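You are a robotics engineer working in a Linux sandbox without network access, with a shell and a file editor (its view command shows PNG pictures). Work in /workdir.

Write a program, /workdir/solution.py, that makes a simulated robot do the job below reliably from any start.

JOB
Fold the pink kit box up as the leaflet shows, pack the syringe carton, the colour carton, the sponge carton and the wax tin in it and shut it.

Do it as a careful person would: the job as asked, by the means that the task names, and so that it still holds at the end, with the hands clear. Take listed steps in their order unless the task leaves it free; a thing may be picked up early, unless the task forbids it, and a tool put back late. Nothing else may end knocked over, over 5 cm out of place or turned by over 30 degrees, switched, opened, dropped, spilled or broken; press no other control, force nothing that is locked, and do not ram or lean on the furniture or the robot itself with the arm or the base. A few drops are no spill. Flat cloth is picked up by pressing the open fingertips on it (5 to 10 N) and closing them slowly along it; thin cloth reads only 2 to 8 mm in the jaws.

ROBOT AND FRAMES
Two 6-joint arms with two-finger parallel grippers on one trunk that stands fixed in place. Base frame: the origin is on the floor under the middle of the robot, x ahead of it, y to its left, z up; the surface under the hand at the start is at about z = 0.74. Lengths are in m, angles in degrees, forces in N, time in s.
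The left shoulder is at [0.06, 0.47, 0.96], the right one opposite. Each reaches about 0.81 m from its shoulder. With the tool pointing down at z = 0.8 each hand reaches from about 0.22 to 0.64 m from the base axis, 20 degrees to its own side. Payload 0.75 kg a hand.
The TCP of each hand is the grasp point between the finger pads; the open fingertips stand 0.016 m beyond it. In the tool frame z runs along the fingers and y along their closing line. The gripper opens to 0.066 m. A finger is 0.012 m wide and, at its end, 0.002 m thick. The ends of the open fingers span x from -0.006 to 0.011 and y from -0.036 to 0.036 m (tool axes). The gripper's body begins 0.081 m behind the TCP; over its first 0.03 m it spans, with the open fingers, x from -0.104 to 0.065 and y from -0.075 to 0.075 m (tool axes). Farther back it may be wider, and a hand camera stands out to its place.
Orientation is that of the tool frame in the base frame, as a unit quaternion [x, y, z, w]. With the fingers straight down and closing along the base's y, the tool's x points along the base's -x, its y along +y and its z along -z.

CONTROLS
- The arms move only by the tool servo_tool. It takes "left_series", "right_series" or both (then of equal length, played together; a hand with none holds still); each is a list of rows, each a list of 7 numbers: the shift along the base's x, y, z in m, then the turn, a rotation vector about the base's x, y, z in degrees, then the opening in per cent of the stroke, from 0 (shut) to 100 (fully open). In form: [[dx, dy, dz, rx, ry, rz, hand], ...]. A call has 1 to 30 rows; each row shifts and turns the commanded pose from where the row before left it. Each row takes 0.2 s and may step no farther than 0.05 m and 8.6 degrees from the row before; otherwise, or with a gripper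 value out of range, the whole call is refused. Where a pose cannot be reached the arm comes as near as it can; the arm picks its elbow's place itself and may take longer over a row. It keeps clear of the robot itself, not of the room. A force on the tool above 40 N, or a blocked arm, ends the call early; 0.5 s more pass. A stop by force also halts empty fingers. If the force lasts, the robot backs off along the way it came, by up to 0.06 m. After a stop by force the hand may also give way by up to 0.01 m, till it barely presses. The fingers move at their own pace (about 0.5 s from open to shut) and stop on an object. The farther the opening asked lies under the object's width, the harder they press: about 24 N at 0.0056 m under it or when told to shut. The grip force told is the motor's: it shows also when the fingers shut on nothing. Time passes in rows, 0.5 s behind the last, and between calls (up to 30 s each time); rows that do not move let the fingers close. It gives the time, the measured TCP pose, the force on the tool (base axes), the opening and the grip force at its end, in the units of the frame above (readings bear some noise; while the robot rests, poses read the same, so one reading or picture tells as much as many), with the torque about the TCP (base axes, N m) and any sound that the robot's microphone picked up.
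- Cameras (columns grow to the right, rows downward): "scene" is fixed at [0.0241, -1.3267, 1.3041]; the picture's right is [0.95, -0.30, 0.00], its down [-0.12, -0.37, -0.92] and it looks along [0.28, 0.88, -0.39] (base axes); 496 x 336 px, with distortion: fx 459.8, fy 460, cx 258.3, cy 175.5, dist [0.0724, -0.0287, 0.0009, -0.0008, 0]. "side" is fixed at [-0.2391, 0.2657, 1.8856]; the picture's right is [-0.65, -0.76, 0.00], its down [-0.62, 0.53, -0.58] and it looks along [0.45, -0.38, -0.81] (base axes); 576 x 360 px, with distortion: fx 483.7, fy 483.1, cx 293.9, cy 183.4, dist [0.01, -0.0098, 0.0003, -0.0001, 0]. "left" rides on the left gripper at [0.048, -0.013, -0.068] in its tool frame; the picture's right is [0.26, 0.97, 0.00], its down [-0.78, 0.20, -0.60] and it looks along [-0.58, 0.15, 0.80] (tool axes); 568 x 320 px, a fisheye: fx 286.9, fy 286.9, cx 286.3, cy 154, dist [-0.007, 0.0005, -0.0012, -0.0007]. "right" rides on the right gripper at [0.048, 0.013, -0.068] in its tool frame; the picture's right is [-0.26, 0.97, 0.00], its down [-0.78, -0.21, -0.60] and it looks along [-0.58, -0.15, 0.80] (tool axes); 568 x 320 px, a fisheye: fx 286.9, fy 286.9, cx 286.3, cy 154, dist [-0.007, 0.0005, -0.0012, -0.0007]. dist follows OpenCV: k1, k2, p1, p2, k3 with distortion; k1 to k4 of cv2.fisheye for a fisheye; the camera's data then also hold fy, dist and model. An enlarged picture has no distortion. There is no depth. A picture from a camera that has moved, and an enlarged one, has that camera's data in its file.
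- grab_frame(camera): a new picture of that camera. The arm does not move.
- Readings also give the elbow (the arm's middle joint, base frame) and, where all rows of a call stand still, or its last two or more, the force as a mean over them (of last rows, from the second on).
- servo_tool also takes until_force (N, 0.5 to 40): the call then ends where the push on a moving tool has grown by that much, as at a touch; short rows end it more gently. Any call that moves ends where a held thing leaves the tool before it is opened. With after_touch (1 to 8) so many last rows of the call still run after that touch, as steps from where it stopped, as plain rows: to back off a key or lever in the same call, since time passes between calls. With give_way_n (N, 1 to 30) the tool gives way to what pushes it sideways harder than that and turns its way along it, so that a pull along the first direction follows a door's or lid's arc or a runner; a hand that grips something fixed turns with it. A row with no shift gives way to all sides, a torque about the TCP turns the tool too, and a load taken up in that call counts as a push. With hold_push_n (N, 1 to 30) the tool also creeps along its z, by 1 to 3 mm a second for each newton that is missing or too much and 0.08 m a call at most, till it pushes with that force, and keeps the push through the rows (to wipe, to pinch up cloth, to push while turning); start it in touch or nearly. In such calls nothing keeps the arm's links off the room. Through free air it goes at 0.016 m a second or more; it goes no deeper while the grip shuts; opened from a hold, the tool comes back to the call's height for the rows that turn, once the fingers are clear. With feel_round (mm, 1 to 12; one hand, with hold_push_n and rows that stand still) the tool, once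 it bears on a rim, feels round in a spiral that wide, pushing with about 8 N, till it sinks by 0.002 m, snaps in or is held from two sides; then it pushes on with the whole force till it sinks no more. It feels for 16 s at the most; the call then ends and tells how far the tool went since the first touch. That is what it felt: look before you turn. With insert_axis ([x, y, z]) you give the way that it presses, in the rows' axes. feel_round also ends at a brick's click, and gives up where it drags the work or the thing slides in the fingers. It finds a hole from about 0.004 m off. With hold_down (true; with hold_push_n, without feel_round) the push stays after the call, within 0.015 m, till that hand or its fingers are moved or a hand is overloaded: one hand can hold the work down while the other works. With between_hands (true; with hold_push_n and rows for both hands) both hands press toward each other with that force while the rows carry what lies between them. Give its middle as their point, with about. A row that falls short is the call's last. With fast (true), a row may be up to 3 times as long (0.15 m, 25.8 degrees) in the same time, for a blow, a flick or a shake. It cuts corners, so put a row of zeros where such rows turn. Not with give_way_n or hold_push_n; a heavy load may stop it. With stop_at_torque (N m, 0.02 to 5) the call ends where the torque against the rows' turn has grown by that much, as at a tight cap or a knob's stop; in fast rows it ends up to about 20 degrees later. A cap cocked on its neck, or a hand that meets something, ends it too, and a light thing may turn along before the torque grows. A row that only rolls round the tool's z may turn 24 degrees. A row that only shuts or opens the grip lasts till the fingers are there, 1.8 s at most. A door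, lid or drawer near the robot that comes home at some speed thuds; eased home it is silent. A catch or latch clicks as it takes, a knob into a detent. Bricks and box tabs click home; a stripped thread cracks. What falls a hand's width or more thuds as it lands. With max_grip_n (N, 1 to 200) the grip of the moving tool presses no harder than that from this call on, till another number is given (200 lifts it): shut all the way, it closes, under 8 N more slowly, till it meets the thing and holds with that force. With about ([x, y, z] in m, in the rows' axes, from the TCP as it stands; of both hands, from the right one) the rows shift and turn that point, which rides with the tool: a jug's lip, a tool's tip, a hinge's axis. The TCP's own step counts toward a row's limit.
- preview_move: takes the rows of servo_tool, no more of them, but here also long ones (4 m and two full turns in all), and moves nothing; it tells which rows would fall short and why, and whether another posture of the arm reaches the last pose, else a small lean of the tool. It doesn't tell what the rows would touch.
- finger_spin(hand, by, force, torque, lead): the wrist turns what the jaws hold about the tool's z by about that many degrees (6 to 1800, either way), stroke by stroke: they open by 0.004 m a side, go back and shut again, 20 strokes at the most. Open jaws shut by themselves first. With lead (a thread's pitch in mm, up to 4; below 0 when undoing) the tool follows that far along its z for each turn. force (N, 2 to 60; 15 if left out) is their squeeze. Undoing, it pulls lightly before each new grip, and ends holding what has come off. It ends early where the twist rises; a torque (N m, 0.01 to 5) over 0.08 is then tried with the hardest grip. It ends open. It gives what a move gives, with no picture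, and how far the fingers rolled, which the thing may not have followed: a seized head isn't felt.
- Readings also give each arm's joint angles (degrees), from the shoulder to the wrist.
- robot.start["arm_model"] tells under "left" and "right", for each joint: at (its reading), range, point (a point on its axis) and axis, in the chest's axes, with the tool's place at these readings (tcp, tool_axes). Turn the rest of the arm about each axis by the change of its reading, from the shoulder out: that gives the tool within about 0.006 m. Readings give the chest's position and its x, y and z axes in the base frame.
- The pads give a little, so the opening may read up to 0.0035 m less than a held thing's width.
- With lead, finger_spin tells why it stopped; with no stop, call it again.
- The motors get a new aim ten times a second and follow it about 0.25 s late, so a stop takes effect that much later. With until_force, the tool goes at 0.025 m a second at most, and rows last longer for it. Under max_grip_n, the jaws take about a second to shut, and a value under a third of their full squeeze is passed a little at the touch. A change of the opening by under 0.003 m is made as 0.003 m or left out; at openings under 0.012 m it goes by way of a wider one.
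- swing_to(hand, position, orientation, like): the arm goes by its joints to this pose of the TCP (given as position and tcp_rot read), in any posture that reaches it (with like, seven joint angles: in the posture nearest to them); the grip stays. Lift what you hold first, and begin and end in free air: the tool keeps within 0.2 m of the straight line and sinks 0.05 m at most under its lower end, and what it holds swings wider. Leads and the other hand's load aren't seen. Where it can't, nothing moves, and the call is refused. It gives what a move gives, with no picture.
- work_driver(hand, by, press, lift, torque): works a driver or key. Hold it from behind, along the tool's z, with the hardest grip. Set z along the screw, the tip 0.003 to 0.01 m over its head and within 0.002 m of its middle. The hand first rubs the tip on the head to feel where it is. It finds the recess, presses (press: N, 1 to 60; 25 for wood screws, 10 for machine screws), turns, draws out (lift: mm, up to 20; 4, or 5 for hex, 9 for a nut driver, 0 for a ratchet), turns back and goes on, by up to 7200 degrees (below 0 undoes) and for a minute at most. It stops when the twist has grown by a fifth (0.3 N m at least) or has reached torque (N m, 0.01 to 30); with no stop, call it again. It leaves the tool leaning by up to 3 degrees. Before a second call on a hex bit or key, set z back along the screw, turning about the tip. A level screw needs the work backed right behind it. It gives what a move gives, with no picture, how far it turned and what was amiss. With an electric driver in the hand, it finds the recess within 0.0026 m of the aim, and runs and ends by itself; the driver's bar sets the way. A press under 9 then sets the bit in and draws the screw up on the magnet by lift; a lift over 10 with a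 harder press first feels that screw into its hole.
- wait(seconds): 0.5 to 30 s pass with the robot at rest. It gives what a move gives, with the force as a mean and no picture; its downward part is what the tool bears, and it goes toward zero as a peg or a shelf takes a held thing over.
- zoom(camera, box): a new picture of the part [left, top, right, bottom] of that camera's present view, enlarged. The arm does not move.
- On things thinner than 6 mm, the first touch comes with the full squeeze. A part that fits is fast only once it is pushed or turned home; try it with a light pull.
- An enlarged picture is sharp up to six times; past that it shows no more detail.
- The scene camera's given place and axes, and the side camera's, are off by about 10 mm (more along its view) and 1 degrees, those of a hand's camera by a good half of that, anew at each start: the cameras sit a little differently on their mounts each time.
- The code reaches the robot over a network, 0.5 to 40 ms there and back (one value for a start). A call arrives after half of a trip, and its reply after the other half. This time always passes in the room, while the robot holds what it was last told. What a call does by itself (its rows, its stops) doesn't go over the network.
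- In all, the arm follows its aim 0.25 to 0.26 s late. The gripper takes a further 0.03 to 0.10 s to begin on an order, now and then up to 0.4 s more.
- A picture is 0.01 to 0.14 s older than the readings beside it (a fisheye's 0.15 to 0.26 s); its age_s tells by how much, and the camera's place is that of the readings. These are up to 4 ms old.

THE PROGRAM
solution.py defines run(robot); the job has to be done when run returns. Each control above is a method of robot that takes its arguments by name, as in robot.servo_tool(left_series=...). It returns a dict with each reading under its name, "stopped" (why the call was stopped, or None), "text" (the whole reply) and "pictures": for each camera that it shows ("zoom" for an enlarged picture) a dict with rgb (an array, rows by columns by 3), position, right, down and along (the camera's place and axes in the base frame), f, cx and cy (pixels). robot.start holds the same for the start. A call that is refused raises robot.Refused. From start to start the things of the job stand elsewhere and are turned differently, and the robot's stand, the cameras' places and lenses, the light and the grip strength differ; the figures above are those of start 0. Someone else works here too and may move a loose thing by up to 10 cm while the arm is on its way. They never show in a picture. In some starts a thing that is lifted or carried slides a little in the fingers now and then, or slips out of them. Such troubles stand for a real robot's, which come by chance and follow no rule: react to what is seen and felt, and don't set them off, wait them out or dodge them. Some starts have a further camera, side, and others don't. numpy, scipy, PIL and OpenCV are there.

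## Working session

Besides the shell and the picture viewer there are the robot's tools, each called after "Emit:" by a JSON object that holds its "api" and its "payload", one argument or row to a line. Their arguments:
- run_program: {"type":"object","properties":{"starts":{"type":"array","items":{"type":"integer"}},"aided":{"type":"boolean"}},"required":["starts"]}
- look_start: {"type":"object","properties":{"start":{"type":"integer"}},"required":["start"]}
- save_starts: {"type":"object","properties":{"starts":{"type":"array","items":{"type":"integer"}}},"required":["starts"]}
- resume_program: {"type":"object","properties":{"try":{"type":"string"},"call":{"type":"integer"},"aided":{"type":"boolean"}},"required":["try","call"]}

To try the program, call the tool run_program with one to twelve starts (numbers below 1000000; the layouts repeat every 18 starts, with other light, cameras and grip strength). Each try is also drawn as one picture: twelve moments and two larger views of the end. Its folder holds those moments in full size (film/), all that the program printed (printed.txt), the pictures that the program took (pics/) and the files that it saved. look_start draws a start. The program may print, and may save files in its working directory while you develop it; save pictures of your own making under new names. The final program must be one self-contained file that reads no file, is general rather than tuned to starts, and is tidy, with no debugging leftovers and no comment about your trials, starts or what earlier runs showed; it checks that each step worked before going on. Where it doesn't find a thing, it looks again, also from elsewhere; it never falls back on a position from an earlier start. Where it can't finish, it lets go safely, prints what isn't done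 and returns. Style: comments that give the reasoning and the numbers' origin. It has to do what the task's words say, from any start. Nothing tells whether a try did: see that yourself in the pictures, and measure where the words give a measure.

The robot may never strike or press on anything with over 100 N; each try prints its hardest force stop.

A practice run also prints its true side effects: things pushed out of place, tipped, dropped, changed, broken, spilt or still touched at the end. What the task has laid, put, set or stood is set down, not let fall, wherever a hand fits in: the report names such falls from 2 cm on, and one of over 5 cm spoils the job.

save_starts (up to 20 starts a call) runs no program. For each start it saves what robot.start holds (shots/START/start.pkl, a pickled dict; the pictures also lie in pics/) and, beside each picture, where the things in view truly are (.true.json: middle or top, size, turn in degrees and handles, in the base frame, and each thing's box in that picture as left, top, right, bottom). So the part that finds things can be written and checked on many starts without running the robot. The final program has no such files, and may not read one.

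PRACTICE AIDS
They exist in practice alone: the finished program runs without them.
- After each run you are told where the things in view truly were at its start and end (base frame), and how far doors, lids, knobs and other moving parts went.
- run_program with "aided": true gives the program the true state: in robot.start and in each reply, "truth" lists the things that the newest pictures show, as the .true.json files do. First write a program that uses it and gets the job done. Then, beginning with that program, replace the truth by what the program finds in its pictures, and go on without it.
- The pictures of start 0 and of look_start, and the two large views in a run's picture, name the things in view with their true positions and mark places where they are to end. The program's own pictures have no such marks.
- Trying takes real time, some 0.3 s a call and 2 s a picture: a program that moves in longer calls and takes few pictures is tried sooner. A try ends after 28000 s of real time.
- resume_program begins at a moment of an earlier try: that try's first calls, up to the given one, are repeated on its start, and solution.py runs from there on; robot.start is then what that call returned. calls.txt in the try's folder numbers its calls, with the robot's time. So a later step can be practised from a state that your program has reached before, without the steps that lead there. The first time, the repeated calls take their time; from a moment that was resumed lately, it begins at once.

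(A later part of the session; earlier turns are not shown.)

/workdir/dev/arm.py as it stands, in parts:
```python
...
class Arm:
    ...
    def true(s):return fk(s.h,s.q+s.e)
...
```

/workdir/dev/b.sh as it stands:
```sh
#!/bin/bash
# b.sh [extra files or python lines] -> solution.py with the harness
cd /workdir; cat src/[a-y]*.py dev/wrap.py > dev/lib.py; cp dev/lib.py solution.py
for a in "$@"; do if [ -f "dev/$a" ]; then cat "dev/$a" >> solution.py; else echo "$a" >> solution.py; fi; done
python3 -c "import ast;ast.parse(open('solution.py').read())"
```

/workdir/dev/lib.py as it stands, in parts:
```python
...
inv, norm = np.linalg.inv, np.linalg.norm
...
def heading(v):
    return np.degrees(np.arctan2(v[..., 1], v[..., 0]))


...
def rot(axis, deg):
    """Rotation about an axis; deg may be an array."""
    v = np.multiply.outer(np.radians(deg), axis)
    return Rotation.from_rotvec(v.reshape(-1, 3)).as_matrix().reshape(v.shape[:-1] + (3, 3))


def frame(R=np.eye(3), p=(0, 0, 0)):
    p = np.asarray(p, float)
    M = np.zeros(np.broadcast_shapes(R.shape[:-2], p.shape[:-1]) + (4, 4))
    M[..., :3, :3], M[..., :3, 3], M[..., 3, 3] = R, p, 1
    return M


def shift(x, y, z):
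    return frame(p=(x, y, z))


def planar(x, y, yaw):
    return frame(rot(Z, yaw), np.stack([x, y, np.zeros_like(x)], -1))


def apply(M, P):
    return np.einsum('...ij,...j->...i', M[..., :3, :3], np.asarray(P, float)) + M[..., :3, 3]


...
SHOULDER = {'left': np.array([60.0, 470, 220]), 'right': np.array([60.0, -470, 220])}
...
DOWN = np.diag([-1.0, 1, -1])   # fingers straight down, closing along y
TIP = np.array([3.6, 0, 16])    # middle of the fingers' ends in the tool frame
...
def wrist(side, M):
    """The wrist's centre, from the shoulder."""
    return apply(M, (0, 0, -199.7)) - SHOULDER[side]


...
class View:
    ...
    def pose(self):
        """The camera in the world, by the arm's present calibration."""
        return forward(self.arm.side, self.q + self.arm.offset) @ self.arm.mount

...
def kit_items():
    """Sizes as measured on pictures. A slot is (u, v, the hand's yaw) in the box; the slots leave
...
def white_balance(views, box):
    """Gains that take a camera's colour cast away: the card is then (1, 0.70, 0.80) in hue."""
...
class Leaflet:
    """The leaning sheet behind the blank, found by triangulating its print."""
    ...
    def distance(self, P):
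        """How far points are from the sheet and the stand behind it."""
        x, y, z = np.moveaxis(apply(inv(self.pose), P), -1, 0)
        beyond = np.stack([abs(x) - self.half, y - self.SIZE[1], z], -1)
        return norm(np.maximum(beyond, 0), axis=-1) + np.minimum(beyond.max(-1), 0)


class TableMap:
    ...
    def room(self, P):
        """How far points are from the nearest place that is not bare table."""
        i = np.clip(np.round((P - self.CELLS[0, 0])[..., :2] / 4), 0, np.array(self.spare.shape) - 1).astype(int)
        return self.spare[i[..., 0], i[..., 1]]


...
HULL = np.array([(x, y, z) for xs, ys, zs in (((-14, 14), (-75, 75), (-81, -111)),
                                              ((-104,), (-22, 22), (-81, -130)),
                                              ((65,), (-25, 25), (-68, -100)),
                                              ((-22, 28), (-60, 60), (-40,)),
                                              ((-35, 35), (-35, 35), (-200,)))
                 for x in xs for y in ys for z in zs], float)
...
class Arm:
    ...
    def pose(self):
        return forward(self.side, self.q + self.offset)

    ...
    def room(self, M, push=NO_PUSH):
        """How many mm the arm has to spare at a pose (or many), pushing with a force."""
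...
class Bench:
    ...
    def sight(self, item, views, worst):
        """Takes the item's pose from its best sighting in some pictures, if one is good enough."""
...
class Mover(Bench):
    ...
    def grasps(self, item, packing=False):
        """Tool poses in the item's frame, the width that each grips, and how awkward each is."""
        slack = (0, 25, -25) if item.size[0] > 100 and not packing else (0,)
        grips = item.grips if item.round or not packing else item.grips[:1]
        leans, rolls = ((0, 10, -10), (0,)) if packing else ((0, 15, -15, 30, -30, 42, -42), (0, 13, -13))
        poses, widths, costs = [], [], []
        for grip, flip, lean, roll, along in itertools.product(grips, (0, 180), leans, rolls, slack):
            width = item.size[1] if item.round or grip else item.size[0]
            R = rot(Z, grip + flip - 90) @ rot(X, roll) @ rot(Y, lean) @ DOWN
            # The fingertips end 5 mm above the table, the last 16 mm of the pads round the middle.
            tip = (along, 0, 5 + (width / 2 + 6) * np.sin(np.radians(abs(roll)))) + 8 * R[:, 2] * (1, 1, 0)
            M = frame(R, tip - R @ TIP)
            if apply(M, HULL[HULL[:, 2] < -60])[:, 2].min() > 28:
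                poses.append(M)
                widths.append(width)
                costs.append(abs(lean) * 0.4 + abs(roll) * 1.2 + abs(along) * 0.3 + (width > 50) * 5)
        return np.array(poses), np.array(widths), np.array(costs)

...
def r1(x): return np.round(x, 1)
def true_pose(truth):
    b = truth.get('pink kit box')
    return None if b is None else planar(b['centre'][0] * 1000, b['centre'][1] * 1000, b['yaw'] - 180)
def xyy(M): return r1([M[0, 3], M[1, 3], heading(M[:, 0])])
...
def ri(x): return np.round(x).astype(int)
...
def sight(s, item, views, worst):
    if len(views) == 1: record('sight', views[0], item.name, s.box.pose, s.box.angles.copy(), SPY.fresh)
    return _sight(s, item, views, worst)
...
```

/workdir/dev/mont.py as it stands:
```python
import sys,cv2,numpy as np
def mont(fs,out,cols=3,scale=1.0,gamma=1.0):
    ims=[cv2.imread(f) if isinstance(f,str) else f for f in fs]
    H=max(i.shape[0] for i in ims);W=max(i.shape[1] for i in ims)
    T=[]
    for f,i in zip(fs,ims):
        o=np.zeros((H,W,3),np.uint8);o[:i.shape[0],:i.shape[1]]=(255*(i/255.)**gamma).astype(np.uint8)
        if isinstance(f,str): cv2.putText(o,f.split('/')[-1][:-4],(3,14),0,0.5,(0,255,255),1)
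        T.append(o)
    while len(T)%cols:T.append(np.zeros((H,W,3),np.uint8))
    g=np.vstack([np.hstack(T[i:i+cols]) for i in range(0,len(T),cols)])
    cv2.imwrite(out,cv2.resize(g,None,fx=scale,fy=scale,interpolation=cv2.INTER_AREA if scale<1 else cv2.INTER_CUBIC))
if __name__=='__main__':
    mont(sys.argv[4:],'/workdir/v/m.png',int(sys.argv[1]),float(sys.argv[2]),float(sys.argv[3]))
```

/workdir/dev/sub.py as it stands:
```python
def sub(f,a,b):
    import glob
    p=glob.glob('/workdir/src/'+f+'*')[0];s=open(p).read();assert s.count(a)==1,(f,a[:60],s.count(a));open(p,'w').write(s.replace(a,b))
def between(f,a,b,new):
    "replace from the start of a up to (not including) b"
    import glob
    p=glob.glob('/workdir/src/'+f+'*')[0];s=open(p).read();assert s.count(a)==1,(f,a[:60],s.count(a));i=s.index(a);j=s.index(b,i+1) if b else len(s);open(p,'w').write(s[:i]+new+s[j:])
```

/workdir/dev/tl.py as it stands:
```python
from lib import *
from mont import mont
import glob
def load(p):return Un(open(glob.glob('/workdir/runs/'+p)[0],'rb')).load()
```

```bash
cd /workdir/dev; PYTHONPATH=.:$PYTHONPATH python3 t_f.py 054_start12/sx.pkl 054_start11/s1.pkl 054_start7/s1.pkl 054_start16/s1.pkl 2>&1 | cut -c1-200; sed -n '/^class Leaflet/,$p' ../src/d_things.py | sed -n '14,90p'
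```

```text
054_start12/sx.pkl
best_place [350 -60   0] room -1
[ 53  37   0  28  60   3  37  68  12  54   2  61  67  32  75  14 106  70
  84  26  17  35  19  42  48  -1  49] 6.991906404495239
wax [235 138 136] left lean 15 -> [236 192 150] 7.2
syr [362  59   7] left lean 0 -> [488 156 -30] 1.1
spo [498  54 153] left lean 15 -> [560 204  60] 0.7
far side -5.1
best_place [ 290 -180   10] room 26
near side -53.8
there is no place for the box at which the arms can do the next step
054_start11/s1.pkl
best_place [390 -20   0] room 19
[ 56  53  23  37  85  23  41  70  68  70  19  57  72  29  76  22 107  78
  92  33  28  39  24  64  49  30  26] 6.748033046722412
col [299   5  42] left lean 0 -> [284 216   0] 1.7
spo [457 104 127] left lean 0 -> [488 216   0] 1.0
wax [414 -94   5] left lean 30 -> [584 156  30] 7.1
syringe carton STUCK
far side -17.7
best_place [ 410 -190   10] room 18
near side 26.2
best_place [ 420 -300   10] room 32
054_start7/s1.pkl
best_place [380 -30   0] room 18
[ 59  54  26  40  89  26  44  73  74  71  20  61  75  34  78  23 110  81
  95  34  26  38  23  63  56  22  39] 6.861734867095947
spo [392 207  63] left lean 0 -> [392 252   0] 0.6
syr [671 165 142] left lean 30 -> [ 572  348 -150] 0.6
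far side -87.0
best_place [ 380 -120    0] room 18
near side -45.5
best_place [410 -80   0] room 19
054_start16/s1.pkl
best_place [390 -20   0] room 20
[ 57  54  24  38  85  24  42  71  67  71  20  57  73  31  76  23 108  79
  93  34  28  39  24  64  49  29  26] 6.899256706237793
wax [244  58  -2] left lean 15 -> [236 192   0] 10.5
syr [357  29  95] left lean 0 -> [524 192 -30] 2.2
spo [ 267 -155  131] left lean 32 -> [308 264 120] 1.0
col [583  64  23] left lean 32 -> [608 240   0] 1.8
far side -41.5
best_place [ 430 -210    7] room 19
near side -12.5
best_place [ 470 -240    7] room 26
            if n[0] < -0.5 and 0.1 < n[2] < 0.8 and on.sum() > best.sum():
                best = on
        if best.sum() < 25:
            raise Trouble('the leaflet was not found')
        P = P[best]
        n = np.linalg.svd(P - P.mean(0), full_matrices=False)[2][2]
        n *= -np.sign(n[0])
        along = np.cross(n, Z) / norm(n[:2])
        up = np.cross(along, n)
        foot = P.mean(0) - up * P[:, 2].mean() / up[2]
        ends = np.sort((P - foot) @ along)[[2, -3]]
        # If only a part of the print was seen, the rest of the sheet may lie to either side.
        self.half = max(self.SIZE[0] - 25 - np.ptp(ends) / 2, np.ptp(ends) / 2 + 20)
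        self.pose = frame(np.c_[along, up, n], foot + along * ends.mean())

    @staticmethod
    def _raised_points(views):
        sift, matcher, features, points = cv2.SIFT_create(), cv2.BFMatcher(), [], [np.zeros((0, 3))]
        for view in views:
            keys, looks = sift.detectAndCompute(cv2.cvtColor(view.rgb, cv2.COLOR_RGB2GRAY), np.uint8(~view.blind))
            if len(keys) > 10:
                features.append((view.pose[:3, 3], view.rays(np.array([k.pt for k in keys])), looks))
        for (a, rays_a, looks_a), (b, rays_b, looks_b) in itertools.combinations(features, 2):
            pairs = [(m.queryIdx, m.trainIdx) for m, second in matcher.knnMatch(looks_a, looks_b, 2)
                     if m.distance < 0.8 * second.distance]
            i, j = np.array(pairs, int).reshape(-1, 2).T
            n = np.cross(rays_a[i], rays_b[j])
            spread = norm(n, axis=1) + 1e-9
            P = a + rays_a[i] * ((np.cross(b - a, rays_b[j]) * n).sum(1) / spread ** 2)[:, None]
            meet = (abs(n @ (b - a)) / spread < 3) & (spread > 0.15)
            points.append(P[meet & (P > (350, -750, 25)).all(1) & (P < (950, 250, 400)).all(1)])
        return np.concatenate(points)

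    def distance(self, P):
        """How far points are from the sheet and the stand behind it."""
        x, y, z = np.moveaxis(apply(inv(self.pose), P), -1, 0)
        beyond = np.stack([abs(x) - self.half, y - self.SIZE[1], z], -1)
        return norm(np.maximum(beyond, 0), axis=-1) + np.minimum(beyond.max(-1), 0)


class TableMap:
    """Where the table top is bare, in cells of 4 mm."""

    CELLS = grid(np.arange(120, 760, 4), np.arange(-700, 520, 4), [0])[:, :, 0].astype(float)

    def __init__(self, views, box, items):
        covered = panel_at(apply(inv(box.pose), self.CELLS)) >= 0
        ring = (cv2.dilate(np.uint8(covered), np.ones((13, 13))) > cv2.dilate(np.uint8(covered), np.ones((5, 5))))
        votes = np.zeros(covered.shape)
        for arm in {view.arm for view in views}:
            seen = []
            for view in (v for v in views if v.arm is arm):
                colours, hidden = view.colours_at(self.CELLS)
                sight = view.pose[:3, 3] - self.CELLS
                steep = sight[..., 2] / norm(sight, axis=-1)
                total = colours.sum(-1, keepdims=True) + 1
                seen.append((np.concatenate([colours / total, np.log(total)], -1), ~hidden * (steep > 0.4) * steep ** 2))
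            # Each camera has a colour cast of its own; the table's colour is that round the blank.
            samples = np.concatenate([colours[ring & (weight > 0)] for colours, weight in seen])
            for colours, weight in seen if len(samples) else ():
                off = abs(colours - np.median(samples, 0))
                votes += weight * np.where((off[..., :3].max(-1) < 0.028) & (off[..., 3] < 0.8), 1, -1)
        # The blank and the four things will not stay; under and right beside them is table.
        bare = np.uint8((votes > 0) | (cv2.dilate(np.uint8(covered), np.ones((5, 5))) > 0))
        for item in items:
            corners = apply(item.pose, item.outline(item.size + 40))
            cv2.fillPoly(bare, [np.round((corners - self.CELLS[0, 0])[:, 1::-1] / 4).astype(np.int32)], 1)
        bare = cv2.medianBlur(bare, 5)
        self.spare = 4 * cv2.distanceTransform(bare, cv2.DIST_L2, 3)

    def room(self, P):
        """How far points are from the nearest place that is not bare table."""
        i = np.clip(np.round((P - self.CELLS[0, 0])[..., :2] / 4), 0, np.array(self.spare.shape) - 1).astype(int)
        return self.spare[i[..., 0], i[..., 1]]
```

```bash
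cd /workdir/dev; cat > t_l.py <<'E'
from tl import *
import lib,json
lib.SPY=type('S',(),{'p':lambda s,*a:None,'fresh':{},'truth':{}})()
job=load('073_start3/s2.pkl')[0]
L0=job.rig.leaflet; print('est',ri(L0.pose[:3,3]),r1(L0.pose[:3,2]),r1(heading(L0.pose[:,2])),L0.half)
def truth(k):
    T={}
    for f in glob.glob('/workdir/shots/%d/**/*.true.json'%k,recursive=True):
        d=json.load(open(f)); d=d if isinstance(d,list) else d.get('things',d)
        for t in d:T[t['name']]=t
    return T
t3=truth(3)['box leaflet'];print(t3)
F=lambda t:planar(t['centre'][0]*1000,t['centre'][1]*1000,t['yaw'])
REL=inv(F(t3))@L0.pose
if __name__=='__main__':
  for k in range(18):
    T=truth(k);t=T.get('box leaflet')
    print(k,ri(xyy(true_pose(T))),t and (ri(xyy(F(t)@REL)),t['size']))
E
PYTHONPATH=.:$PYTHONPATH python3 t_l.py
```

```text
est [ 584 -222    0] [-0.9  0.1  0.5] 175.4 221.22093705213197Traceback (most recent call last):
  File "/workdir/dev/t_l.py", line 12, in <module>
    t3=truth(3)['box leaflet'];print(t3)
       ~~~~~~~~^^^^^^^^^^^^^^^
KeyError: 'box leaflet'
```

```bash
cd /workdir/dev; grep -l leaflet -r ../shots --include=*.true.json | head -3; ls ../shots/3 ../shots/3/* | head -20; f=$(find ../shots/3 -name '*.true.json' | head -1); python3 -c "
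import json,sys;d=json.load(open('$f'));print(type(d), [t['name'] for t in d] if isinstance(d,list) else d.keys())"; grep -h "survey box" ../runs/0[5-7]*/out.txt | sed 's/  */ /g' | sort -u | cut -c1-120
```

```text
../shots/12/pics/000_side.true.json
../shots/12/pics/000_scene.true.json
../shots/12/pics/000_right.true.json
../shots/3/start.pkl

../shots/3:
pics
start.pkl

../shots/3/pics:
000_left.json
000_left.png
000_left.true.json
000_right.json
000_right.png
000_right.true.json
000_scene.json
000_scene.png
000_scene.true.json
000_side.json
000_side.png
000_side.true.json
<class 'dict'> dict_keys(['time_s', 'things'])
46 survey box [ 348 -111 -8] err [-3.4 -1.3 -0.1] leaflet [641 -94 86] n=15
46 survey box [ 393 -195 2] err [10.1 3.8 0.5] leaflet [ 614 -236 84] n=15
48 survey box [ 439 -139 -9] err [ 3.8 -2.1 -0.2] leaflet [ 584 -222 85] n=16
48 survey box [397 -89 -5] err [-2.2 -4.1 -0.3] leaflet [649 -89 78] n=16
```

```bash
cd /workdir/dev; cat > t_l.py <<'E'
from tl import *
import lib,json
lib.SPY=type('S',(),{'p':lambda s,*a:None,'fresh':{},'truth':{}})()
def truth(k):
    T={}
    for f in glob.glob('/workdir/shots/%d/pics/*.true.json'%k):
        for t in json.load(open(f))['things']:T[t['name']]=t
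    return T
F=lambda t:planar(t['centre'][0]*1000,t['centre'][1]*1000,t['yaw'])
job=load('054_start12/sx.pkl')[0];job.rig.leaflet=Leaflet(job.views);L0=job.rig.leaflet
REL=inv(F(truth(12)['box leaflet']))@L0.pose
if __name__=='__main__':
  print(ri(REL[:3,3]),L0.half)
  for k in range(18):
    T=truth(k);t=T.get('box leaflet')
    print(k,ri(xyy(true_pose(T))),t and (ri(xyy(F(t)@REL)),t['size']))
E
PYTHONPATH=.:$PYTHONPATH python3 t_l.py
```

```text
[ -23 -105    0] 219.95816609603116
0 [ 414 -265  -21] None
1 [ 383 -199    2] None
2 [ 343 -167   30] None
3 [ 436 -136   -9] None
4 [400 -85  -5] None
5 [ 352 -110   -8] None
6 [ 420 -225   30] None
7 [453 -33   0] None
8 [312 -79  13] None
9 [ 314 -111  -12] None
10 [ 480 -154   11] None
11 [ 423 -326   10] None
12 [ 264 -184   10] (array([ 501, -293,   90]), [0.42, 0.193, 0.265])
13 [ 321 -265   -5] None
14 [ 384 -120    7] None
15 [ 462 -205  -15] None
16 [ 519 -245    7] None
17 [ 359 -292  -21] None
```

```bash
cd /workdir/dev; cat > /tmp/t.py <<'E'
from tl import *
import lib
lib.SPY=type('S',(),{'p':lambda s,*a:print(*a),'fresh':{},'truth':{}})()
job,n,truth,_=load('054_start11/s1.pkl');job.items=kit_items()
for a in job.rig.arms:a.balance=white_balance([v for v in job.views if v.arm is a],job.box)
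L=job.rig.leaflet=Leaflet(job.views);print(ri(xyy(L.pose)),L.half)
for it in job.items:job.sight(it,job.views,5);print(it.name,ri(xyy(it.pose)))
it=job.items[0]
for o in job.items[1:]:o.pose=planar(300,300,0)
for arm in job.rig.arms:
    res=[]
    for flip,lean,roll,along in itertools.product((0,180),range(-60,61,10),range(-30,31,10),(-45,-25,0,25,45)):
        R = rot(Z, flip) @ rot(X, roll) @ rot(Y, lean) @ DOWN
        tip = (along, 0, 5 + (15 + 6) * np.sin(np.radians(abs(roll)))) + 8 * R[:, 2] * (1, 1, 0)
        M = frame(R, tip - R @ TIP); z=apply(M, HULL[HULL[:, 2] < -60])[:, 2].min()
        if z<20: continue
        W=it.pose@M
        res.append((round(float(min(arm.room(W),arm.room(shift(0,0,70)@W)))),flip,lean,roll,along,round(z),round(593-norm(wrist(arm.side,W))),round(float(L.distance(apply(W,HULL)).min()-8))))
    res.sort(reverse=True);print(arm.side,res[:6]);print([r for r in res if abs(r[3])<=10][:4],[r for r in res if abs(r[3])==20][:4])
E
PYTHONPATH=.:$PYTHONPATH python3 /tmp/t.py; python3 - <<'E'
import json,glob
for k in range(18):
    T={}
    for f in glob.glob('/workdir/shots/%d/pics/*.true.json'%k):
        for t in json.load(open(f))['things']:T[t['name']]=t
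    print(k,[(n[:3],round(T[n]['centre'][0]*1000),round(T[n]['centre'][1]*1000),round(T[n]['yaw'])%180) for n in ('syringe carton','colour carton','sponge carton','wax tin') if n in T and ((T[n]['centre'][0]-.06)**2+(T[n]['centre'][1]-.47)**2)**.5>.6])
E
```

```text
[ 652 -276   88] 212.19428037744
syringe carton [590 -39 103]
colour carton [299   5  42]
sponge carton [457 104 127]
wax tin [414 -94   5]
left [(22, 0, 30, -30, 45, 31, 33, 119), (20, 180, -30, 30, 45, 39, 29, 119), (19, 180, -40, 20, 45, 27, 32, 116), (13, 0, 30, -20, 45, 33, 18, 110), (10, 180, -30, 20, 45, 43, 14, 109), (8, 0, 30, -30, 25, 31, 16, 105)]
[(7, 180, -40, 10, 45, 29, 15, 108), (-5, 0, 30, -10, 45, 35, 0, 101), (-10, 180, -30, 10, 45, 46, -4, 101), (-10, 180, -40, 10, 25, 29, 0, 91)] [(19, 180, -40, 20, 45, 27, 32, 116), (13, 0, 30, -20, 45, 33, 18, 110), (10, 180, -30, 20, 45, 43, 14, 109), (7, 180, -40, 20, 25, 27, 16, 100)]
right [(34, 180, 20, 30, -45, 52, 45, 48), (34, 0, -20, -30, -45, 53, 44, 49), (32, 180, 10, 30, -45, 58, 37, 56), (32, 0, -30, -30, -45, 39, 46, 41), (31, 0, -10, -30, -45, 59, 35, 56), (30, 180, 30, 30, -45, 31, 46, 32)]
[(-21, 180, 30, 10, -45, 35, -10, 16), (-23, 0, -30, -10, -45, 46, -10, 16), (-23, 0, -40, -10, -45, 29, -8, 9), (-31, 0, -10, -10, -45, 75, -26, 28)] [(15, 0, -30, -20, -45, 43, 19, 29), (14, 180, 30, 20, -45, 33, 19, 25), (14, 180, 20, 20, -45, 56, 16, 35), (12, 0, -20, -20, -45, 58, 15, 36)]
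0 [('spo', 529, -23, 140), ('wax', 409, -23, 118)]
1 []
2 [('syr', 519, 47, 176)]
3 []
4 [('spo', 541, 97, 90), ('wax', 625, 196, 97)]
5 []
6 [('col', 569, 7, 97)]
7 [('syr', 672, 168, 143)]
8 []
9 [('col', 592, 144, 38)]
10 [('syr', 641, 110, 97)]
11 [('syr', 595, -37, 103), ('wax', 418, -91, 12)]
12 []
13 [('syr', 495, -53, 34)]
14 [('syr', 552, 119, 110)]
15 []
16 [('col', 587, 65, 23), ('spo', 269, -155, 130)]
17 [('syr', 407, -60, 166)]
```

```bash
cd /workdir/dev; cat > /tmp/e.py <<'E'
from sub import *
sub('g_',"slack = (0, 25, -25) if","slack = (0, 25, -25, 45, -45) if")
E
PYTHONPATH=.:$PYTHONPATH python3 /tmp/e.py; ./b.sh; cat > /tmp/t.py <<'E'
from tl import *
import lib
job=load('073_start3/s2.pkl')[0];job.rig.leaflet=None
rng=np.random.default_rng(0)
for it in job.items:
    G,w,c=job.grasps(it);out=[]
    for lo,hi in ((560,600),(600,630),(630,660),(660,680),(680,700)):
        n=0;ok=0
        while n<120:
            p=rng.uniform((230,-160),(700,330));d=min(norm(p-SHOULDER[s][:2]) for s in SHOULDER)
            if not lo<d<hi:continue
            n+=1;M=planar(*p,rng.uniform(0,360))@G
            ok+=max(np.minimum(a.room(M),a.room(shift(0,0,70)@M)).max() for a in job.rig.arms)>=0
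        out.append(round(ok/n,2))
    print(it.name,len(G),out)
E
PYTHONPATH=.:$PYTHONPATH python3 /tmp/t.py
```

```text
syringe carton 150 [np.float64(1.0), np.float64(1.0), np.float64(0.88), np.float64(0.8), np.float64(0.72)]
colour carton 30 [np.float64(1.0), np.float64(1.0), np.float64(0.93), np.float64(0.74), np.float64(0.57)]
sponge carton 60 [np.float64(1.0), np.float64(1.0), np.float64(1.0), np.float64(1.0), np.float64(0.88)]
wax tin 120 [np.float64(1.0), np.float64(1.0), np.float64(1.0), np.float64(1.0), np.float64(0.91)]
```

```bash
cd /workdir; wc -l src/*.py dev/wrap.py; cat dev/b.sh dev/o.sh; ls runs | tail -8
```

```text
   141 src/a_geometry.py
   147 src/b_blank.py
   291 src/c_vision.py
   176 src/d_things.py
   289 src/e_arm.py
   154 src/f_bench.py
   315 src/g_mover.py
   466 src/h_fold.py
   203 src/i_lid.py
    72 src/j_job.py
   131 dev/wrap.py
  2385 total
#!/bin/bash
# b.sh [extra files or python lines] -> solution.py with the harness
cd /workdir; cat src/[a-y]*.py dev/wrap.py > dev/lib.py; cp dev/lib.py solution.py
for a in "$@"; do if [ -f "dev/$a" ]; then cat "dev/$a" >> solution.py; else echo "$a" >> solution.py; fi; done
python3 -c "import ast;ast.parse(open('solution.py').read())"
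#!/bin/bash
# o.sh [grep pattern] [width] [run] : out.txt of the newest run call
n=${3:-$(ls /workdir/runs | tail -1 | cut -c1-3)}
for d in /workdir/runs/${n}*; do echo "== $(basename $d)"; sed -e 's/  */ /g' -e 's/\[ /[/g' -e 's/\. / /g' -e 's/\.\]/]/g' $d/out.txt | grep -E -v "${V:-^[0-9]+ w }" | grep -E "${1:-.}" | cut -c1-${2:-170}; done
070_start4
071_start4
072_start4
073_start1
073_start2
073_start3
073_start5
074_start1
```

```bash
cd /workdir; cat src/e_arm.py src/j_job.py
```

```text
# ---------------------------------------------------------------------------------------- the arms

# Measured on the robot, from the shoulder out: how stiffly each motor holds its aim (N m per
# degree), and by how many degrees friction leaves it short of it.
STIFFNESS = np.array([1.6, 4.0, 3.6, 0.75, 1.2, 0.2])
FRICTION = np.array([0.37, 0.8, 0.33, 0.22, 0.18, 0.33])
# The hand's outermost points in the tool frame: the ends of the fingers' rail, the bracket, the
# camera, the fingers' roots and the wrist. The first three follow the sizes given in the task.
HULL = np.array([(x, y, z) for xs, ys, zs in (((-14, 14), (-75, 75), (-81, -111)),
                                              ((-104,), (-22, 22), (-81, -130)),
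                                              ((65,), (-25, 25), (-68, -100)),
                                              ((-22, 28), (-60, 60), (-40,)),
                                              ((-35, 35), (-35, 35), (-200,)))
                 for x in xs for y in ys for z in zs], float)
PLATFORM = np.array([170.0, 90.0])  # x and z of the front upper edge of the robot's own platform
# The joints' ranges in robot.start['arm_model'] less a margin, and without the straight wrist.
JOINT_RANGE = np.array([(-168, -100, 0, -168, 12, -168), (168, 68.5, 165, 168, 122, 168)])
NO_PUSH = np.zeros(3)
FELL_SHORT = 'it fell short'


class Arm:
    """One arm, moved by the true pose of its tool.

    The true joint angles are the read ones plus `offset`. The rows of servo_tool are steps of a
    commanded pose that cannot be read, so `aim` keeps book of it. Each aim lies beyond its goal by
    the friction, and by what the soft joints give under the force that the tool is to exert.
    """

    def __init__(self, rig, side):
        self.rig, self.side = rig, side
        self.offset = np.zeros(6)
        picture = rig.readings['pictures'][side]
        u, _, v = np.linalg.svd(np.column_stack([picture[k] for k in ('right', 'down', 'along')]))
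        self.mount = inv(self.read_pose) @ frame(u @ v, np.multiply(picture['position'], 1000) - TABLE * Z)
        self.balance = np.ones(3, np.float32)
        self.opening = self.width
        self.finger = 0  # which fingertip bears the load: +-1 as in hand(), 0 for the middle
        self.slipped_at = None
        self.forget()

    def forget(self):
        """After a stop, the robot's aim is where the arm stands."""
        self.aim, self.goal, self.trust = self.read_pose, self.pose, 0
        self.lag, self.load, self.trim = np.zeros(6), NO_PUSH, np.zeros(3)

    def reading(self, name):
        return np.array(self.rig.readings['%s_%s' % (self.side, name)], float)

    @property
    def read_pose(self):
        R = Rotation.from_quat(self.reading('tcp_rot')).as_matrix()
        return frame(R, self.reading('position') * 1000 - TABLE * Z)

    @property
    def q(self):
        return joints(self.side, self.read_pose)

    @property
    def pose(self):
        return forward(self.side, self.q + self.offset)

    @property
    def width(self):
        return float(self.reading('gripper_width')) * 1000

    @property
    def miss(self):
        """From the fingertips to where they should be."""
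        return apply(self.goal, TIP) - apply(self.pose, TIP)

    def look(self):
        return View(self.rig.call('grab_frame', camera=self.side)['pictures'][self.side], self)

    def room(self, M, push=NO_PUSH):
        """How many mm the arm has to spare at a pose (or many), pushing with a force."""
        q = joints(self.side, M) - self.offset
        q = q + torques(self.side, q, TIP, push) / STIFFNESS
        # By preview_move, the robot refuses aims with the wrist beyond 598 mm, with the hand near
        # the arm's own foot, or with HULL within 6 mm of PLATFORM.
        aim = forward(self.side, q)
        spare = [593 - norm(wrist(self.side, P), axis=-1) for P in (M, aim)]
        spare.append(norm((apply(M[..., None, :, :], HULL) - SHOULDER[self.side])[..., :2], axis=-1).min(-1) - 140)
        for P, keep in ((M, 0), (aim, 9)):
            beyond = apply(P[..., None, :, :], HULL)[..., ::2] - PLATFORM
            gap = np.where((beyond > 0).all(-1), norm(beyond, axis=-1), beyond.max(-1))
            spare.append(gap.min(-1) - keep)
        # The last joint must not get there by way of a full turn. A degree counts as 3 mm.
        q[..., 5] = wrap(q[..., 5] - q[..., 0] + self._yaw(M)) + q[..., 0] - self._yaw(M)
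        spare.append(3 * np.minimum(q - JOINT_RANGE[0], JOINT_RANGE[1] - q).min(-1))
        if self.rig.leaflet:
            spare.append(self.rig.leaflet.distance(apply(M[..., None, :, :], HULL)).min(-1) - 8)
        return np.min(spare, 0)

    def _yaw(self, M):
        """The hand's yaw as in hand(), counted through the middle of the wrist's range."""
        middle = -45 if self.side == 'left' else 45
        turn = np.degrees(np.arctan2(-M[..., 1, 0] - M[..., 0, 1], M[..., 1, 1] - M[..., 0, 0]))
        return wrap(turn - middle) + middle

    def _split(self, M):
        """Tip, lean and yaw: in these terms paths are straight and never wind the wrist up."""
        sideways = np.cross(M[:3, 2], Z)
        lean = sideways / (norm(sideways) + 1e-12) * np.degrees(np.arctan2(norm(sideways), -M[2, 2]))
        return np.r_[apply(M, TIP), lean, self._yaw(M)]

    def _within_reach(self, M):
        """The pose, drawn in toward the shoulder if the arm would have to be stretched straight."""
        w = wrist(self.side, M)
        return frame(p=w * min(0, 595 / norm(w) - 1)) @ M

    def _path(self, poses, openings, step, turn):
        a, was, path = self._split(self.goal), self.opening, []
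        for M, opening in zip(poses, openings):
            b = self._split(M)
            count = int(max(norm(b[:3] - a[:3]) / step, norm(b[3:] - a[3:]) / turn, 0.01) - 1e-6) + 1
            for k in np.arange(1, count + 1) / count:
                x = a + (b - a) * k
                R = Rotation.from_rotvec(x[3:6], degrees=True).as_matrix() @ rot(Z, x[6]) @ DOWN
                path.append((self._within_reach(frame(R, x[:3] - R @ TIP)), was + (opening - was) * k))
            a, was = b, opening
        return path

    def move(self, poses, opening=None, push=None, step=25, turn=6, rest=0, **options):
        """Runs through poses, then rests for some rows. Returns why the robot stopped, or None.

        `opening` is one width, taken up at once, or one for each pose. The force that the tool
        exerts goes over to `push` along the way. `step` and `turn` are the most for a row.
        """
        poses = np.reshape(poses, (-1, 4, 4))
        if np.ndim(opening) == 0:
            self.opening = self.opening if opening is None else opening
            opening = [self.opening] * len(poses)
        path = self._path(poses, opening, step, turn)
        loads = np.linspace(self.load, self.load if push is None else push, len(path) + 1)[1:]
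        plan = [(*point, load) for point, load in zip(path, loads)]
        plan += plan[-1:] * rest
        if norm(wrist(self.side, poses[-1])) > 612:
            raise Trouble('the %s arm does not reach its goal' % self.side)
        while plan:
            rows = [self._row(*point) for point in plan[:30]]
            reply = self.rig.call('servo_tool', **{self.side + '_series': rows}, **options)
            short = 'out of reach' in reply['text'] or norm(self.miss) > 35
            stopped = reply['stopped'] or (FELL_SHORT if short else None)
            # Card that slides off a pad ends a call just as a lost load does; the move goes on.
            slipped = stopped and re.search(r'row (\d+).*held thing left', stopped)
            if stopped:
                self.forget()
            if slipped:
                self.slipped_at = apply(self.pose, TIP)
            elif stopped:
                return stopped
            done = int(slipped[1]) if slipped else 30
            plan = plan[done:] or (plan[-1:] if slipped and len(plan) > 1 else [])
        return None

    def _row(self, M, opening, load):
        q = joints(self.side, M)
        # Friction changes sides as soon as a joint's goal has moved by a tenth of a degree.
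        self.lag = np.clip(self.lag + (q - joints(self.side, self.goal)) / 0.06, -1, 1)
        q = q - self.offset
        point = TIP + Y * self.finger * min(opening + 3, OPEN) / 2
        aim = forward(self.side, q + FRICTION * self.lag + torques(self.side, q, point, load) / STIFFNESS)
        way = aim[:3, 3] + self.trim - self.aim[:3, 3]
        turn = Rotation.from_matrix(aim[:3, :3] @ self.aim[:3, :3].T).as_rotvec(degrees=True)
        part = min(1, 49 / (norm(way) + 1e-9), 8.5 / (norm(turn) + 1e-9))  # a row's limits
        R = Rotation.from_rotvec(turn * part, degrees=True).as_matrix()
        self.aim = frame(R @ self.aim[:3, :3], self.aim[:3, 3] + way * part)
        self.goal, self.opening, self.load = M, opening, load
        return np.r_[way * part / 1000, turn * part, np.clip(100 * opening / OPEN, 0, 100)].tolist()

    def reach(self, poses, opening=None, within=None, **options):
        """Moves through free air and comes to rest, with `within` that near to the last pose."""
        poses = np.reshape(poses, (-1, 4, 4))
        for _ in range(4):
            self.goal, self.load, self.trim = self.pose, NO_PUSH, np.zeros(3)
            stopped = self.move(poses, opening, rest=3, **options)
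            if stopped == FELL_SHORT and norm(apply(poses[-1], TIP) - apply(self.pose, TIP)) < (within or 20):
                return
            if stopped:
                raise Trouble('the %s arm was stopped: %s' % (self.side, stopped))
            # Nothing touches the tool, so what a moved joint misses by is an error in the books.
            wrong = (self.q + self.offset - joints(self.side, self.goal)) * abs(self.lag)
            self.aim = forward(self.side, joints(self.side, self.aim) + wrong * (0.6 if self.trust else 1))
            self.trust += 1
            if within is None or norm(self.miss) < within:
                return
            poses = poses[-1:]

    def make_up(self, rows=2):
        """Under load: aims farther by most of what the tips still miss, by 12 mm in all at most."""
        self.trim = self.trim + 0.7 * self.miss
        self.trim *= min(1, 12 / (norm(self.trim) + 1e-9))
        if rows:
            self.move([self.goal] * rows)

    def travel(self, M, height, opening=None, within=None):
        """Goes to a pose by way of a height that clears whatever lies between."""
        ends = [self.pose, M]
        over = [shift(0, 0, max(0, height - apply(P, TIP)[2])) @ P for P in ends]
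        near = norm(ends[0][:2, 3] - M[:2, 3]) < 15 and norm(untwist(inv(ends[0]) @ M)[3:]) < 10
        self.reach([M] if near else [*over, M], opening, within, step=35, turn=7)

    def grip(self, opening, force=200, rows=6):
        """Opens or shuts the jaws in place; under a force limit they need over a second."""
        return self.move([self.goal] * rows, opening, max_grip_n=force)


class Rig:
    """The robot: its latest readings, its two arms, and the leaflet that they must keep clear of."""

    def __init__(self, robot):
        self.robot, self.readings, self.leaflet, self.clicks = robot, robot.start, None, 0
        self.left, self.right = Arm(self, 'left'), Arm(self, 'right')
        self.arms = (self.left, self.right)

    def call(self, name, **arguments):
        try:
            reply = getattr(self.robot, name)(**arguments)
        except self.robot.Refused as refusal:
            raise Trouble('the robot refused %s: %s' % (name, refusal)) from refusal
        if 'left_position' in reply:
            self.readings = reply
        self.clicks += str(reply.get('heard')).count('click')
        return reply

    def wait(self, seconds):
        self.call('wait', seconds=float(seconds))


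def looking_at(target, distance, yaw=0, lean=0, toward=0):
    """Tool pose whose camera has the target in the part of its picture that the fingers leave free."""
    R = hand((0, 0, 0), yaw, lean, toward)[:3, :3]
    # The lens sits at (48, 0, -68); that free part lies 22 degrees ahead of the fingers' axis.
    return frame(R, np.asarray(target, float) - R @ ((48, 0, -68) + distance * rot(Y, -22) @ Z))


class Calibration:
    """Joint offsets and camera mounts that make all pictures of the resting box agree."""

    def __init__(self, rig, views):
        self.arms = rig.arms
        self.mounts, weights = [], []
        for arm in self.arms:
            mount, information = fit_mount([v for v in views if v.arm is arm])
            arm.mount = mount
            self.mounts.append(mount)
            # Offsets are 1 to 2 degrees a joint.
            weights.append(np.block([[np.eye(6) / 1.7, np.zeros((6, 6))],
                                     [np.zeros((6, 6)), np.linalg.cholesky(information).T]]))
        self.weights = np.array(weights)
        self.x = np.zeros((2, 12))
        self.places, self.sightings = [], []

    def begin(self, pose):
        """Starts a series of pictures during which the box stays where it is."""
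        self.places.append([*pose[:2, 3], heading(pose[:, 0])])

    def add(self, view, fit):
        C = inv(view.pose) @ fit.pose
        # The fit's own doubt, and 0.4 mm and 0.08 degrees that the joints add from pose to pose.
        doubt = inv(fit.information + np.diag(np.r_[np.full(6, 1e-4), np.full(len(NAMES), 1.0)]))[:6, :6]
        swing = np.eye(6)
        swing[:3, 3:] = np.radians(np.cross(inv(C)[:3, 3], np.eye(3))).T
        doubt += swing @ np.diag(np.repeat([0.4, 0.08], 3) ** 2) @ swing.T
        self.sightings.append((self.arms.index(view.arm), view.q, len(self.places) - 1, inv(C),
                               np.linalg.cholesky(inv(doubt)).T))

    def _misfits(self, x):
        own, places = x[:24].reshape(2, 12), x[24:].reshape(-1, 3)
        mounts = [remount(mount, part[6:]) for mount, part in zip(self.mounts, own)]
        out = [(self.weights @ own[..., None]).ravel()]
        for k, q, place, seen, weight in self.sightings:
            camera = forward(self.arms[k].side, q + own[k, :6]) @ mounts[k]
            misfit = weight @ untwist(seen @ inv(camera) @ planar(*places[place]))
            # A picture that disagrees with the rest by far counts for little.
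            out.append(misfit / (1 + (misfit ** 2).sum() / 30) ** 0.25)
        return np.concatenate(out)

    def solve(self):
        """Sets the arms' calibration and returns the box's pose."""
        x = least_squares(self._misfits, np.r_[self.x.ravel(), np.ravel(self.places)], max_nfev=12).x
        self.x, self.places = x[:24].reshape(2, 12), list(x[24:].reshape(-1, 3))
        for arm, mount, part in zip(self.arms, self.mounts, self.x):
            arm.offset, arm.mount = part[:6], remount(mount, part[6:])
            arm.goal = arm.pose
        return planar(*self.places[-1])


# ----------------------------------------------------------------------------------------- the job

# A picture with nothing to fit in it can also end in a numerical error; that is a failed step too.
FAILURES = (Trouble, ValueError, IndexError)


class Job(Packer):
    """The steps in their order, each tried again from a fresh look if it fails."""

    def clear_the_table(self):
        """Chooses where the box is to be folded, and takes the things out of its way."""
        self.site = self.best_place(self.ear_needs() + self.front_needs(), planar(375, -50, 0))
        self.make_way(WORK_AREA, between(self.box.pose, self.site, 5))

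    def steps(self):
        """(step, what it achieves, the creases that it may leave anywhere if it fails)."""
        front = ('front wall', 'inner wall')
        return [(self.survey, 'finding the box and the things', ()),
                (self.clear_the_table, 'making room for the box', ()),
                (self.fold_sides, 'folding the sides up', ('near side', 'far side')),
                (self.fold_ears, 'turning the ears in', [name for name in NAMES if 'ear' in name.split()]),
                (self.raise_front, 'raising the front wall', front),
                (self.roll_front, 'locking the front wall', front),
                (self.fold_wings, 'folding the wings and the flap', ('near wing', 'far wing', 'flap')),
                (self.pack, 'packing the things', ()),
                (self.shut_lid, 'shutting the lid', ('back wall', 'lid', 'flap'))]

    def withdraw(self):
        """Puts a held thing back, and takes the hands off the box: last the one that holds it down."""
        if self.carried:
            with suppress(Trouble):
                self.bring(*self.carried, self.box.top + 8)
        for arm in sorted(self.rig.arms, key=lambda arm: arm.load[2], reverse=True):
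            if apply(arm.pose, TIP)[2] < self.box.top + 25 or arm.load.any():
                with suppress(Trouble):
                    self.release(arm)
                    arm.reach(arm.pose @ shift(0, 0, -45), step=12)
            with suppress(Trouble):
                self.park(arm)
        self.carried = None

    def take_stock(self, creases):
        """Measures the box anew, these creases from scratch."""
        self.box.doubt = np.maximum(self.box.doubt, 3.5)
        for name in creases:
            self.box.expect(name, self.box[name], 25)
        arm = self.left if 'front wall' in creases or self.box.pose[1, 3] > 0 else self.right
        for name in creases or ['base']:
            self.observe(arm, name, within=5)
        self.park(arm)

    def attempt(self, step, creases):
        """Tells whether the step was done within four tries."""
        for tried in range(4):
            try:
                if tried and self.table:
                    self.take_stock(creases)
                step()
                return True
            except FAILURES as failure:
                print('%s: %s' % (step.__name__.replace('_', ' '), failure))
                self.withdraw()
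        return False


def run(robot):
    job = Job(robot)
    steps = job.steps()
    while steps and job.attempt(steps[0][0], steps[0][2]):
        del steps[0]
    job.withdraw()
    print('Not done: %s.' % ', '.join(what for _, what, _ in steps) if steps else 'The box is packed and shut.')
```

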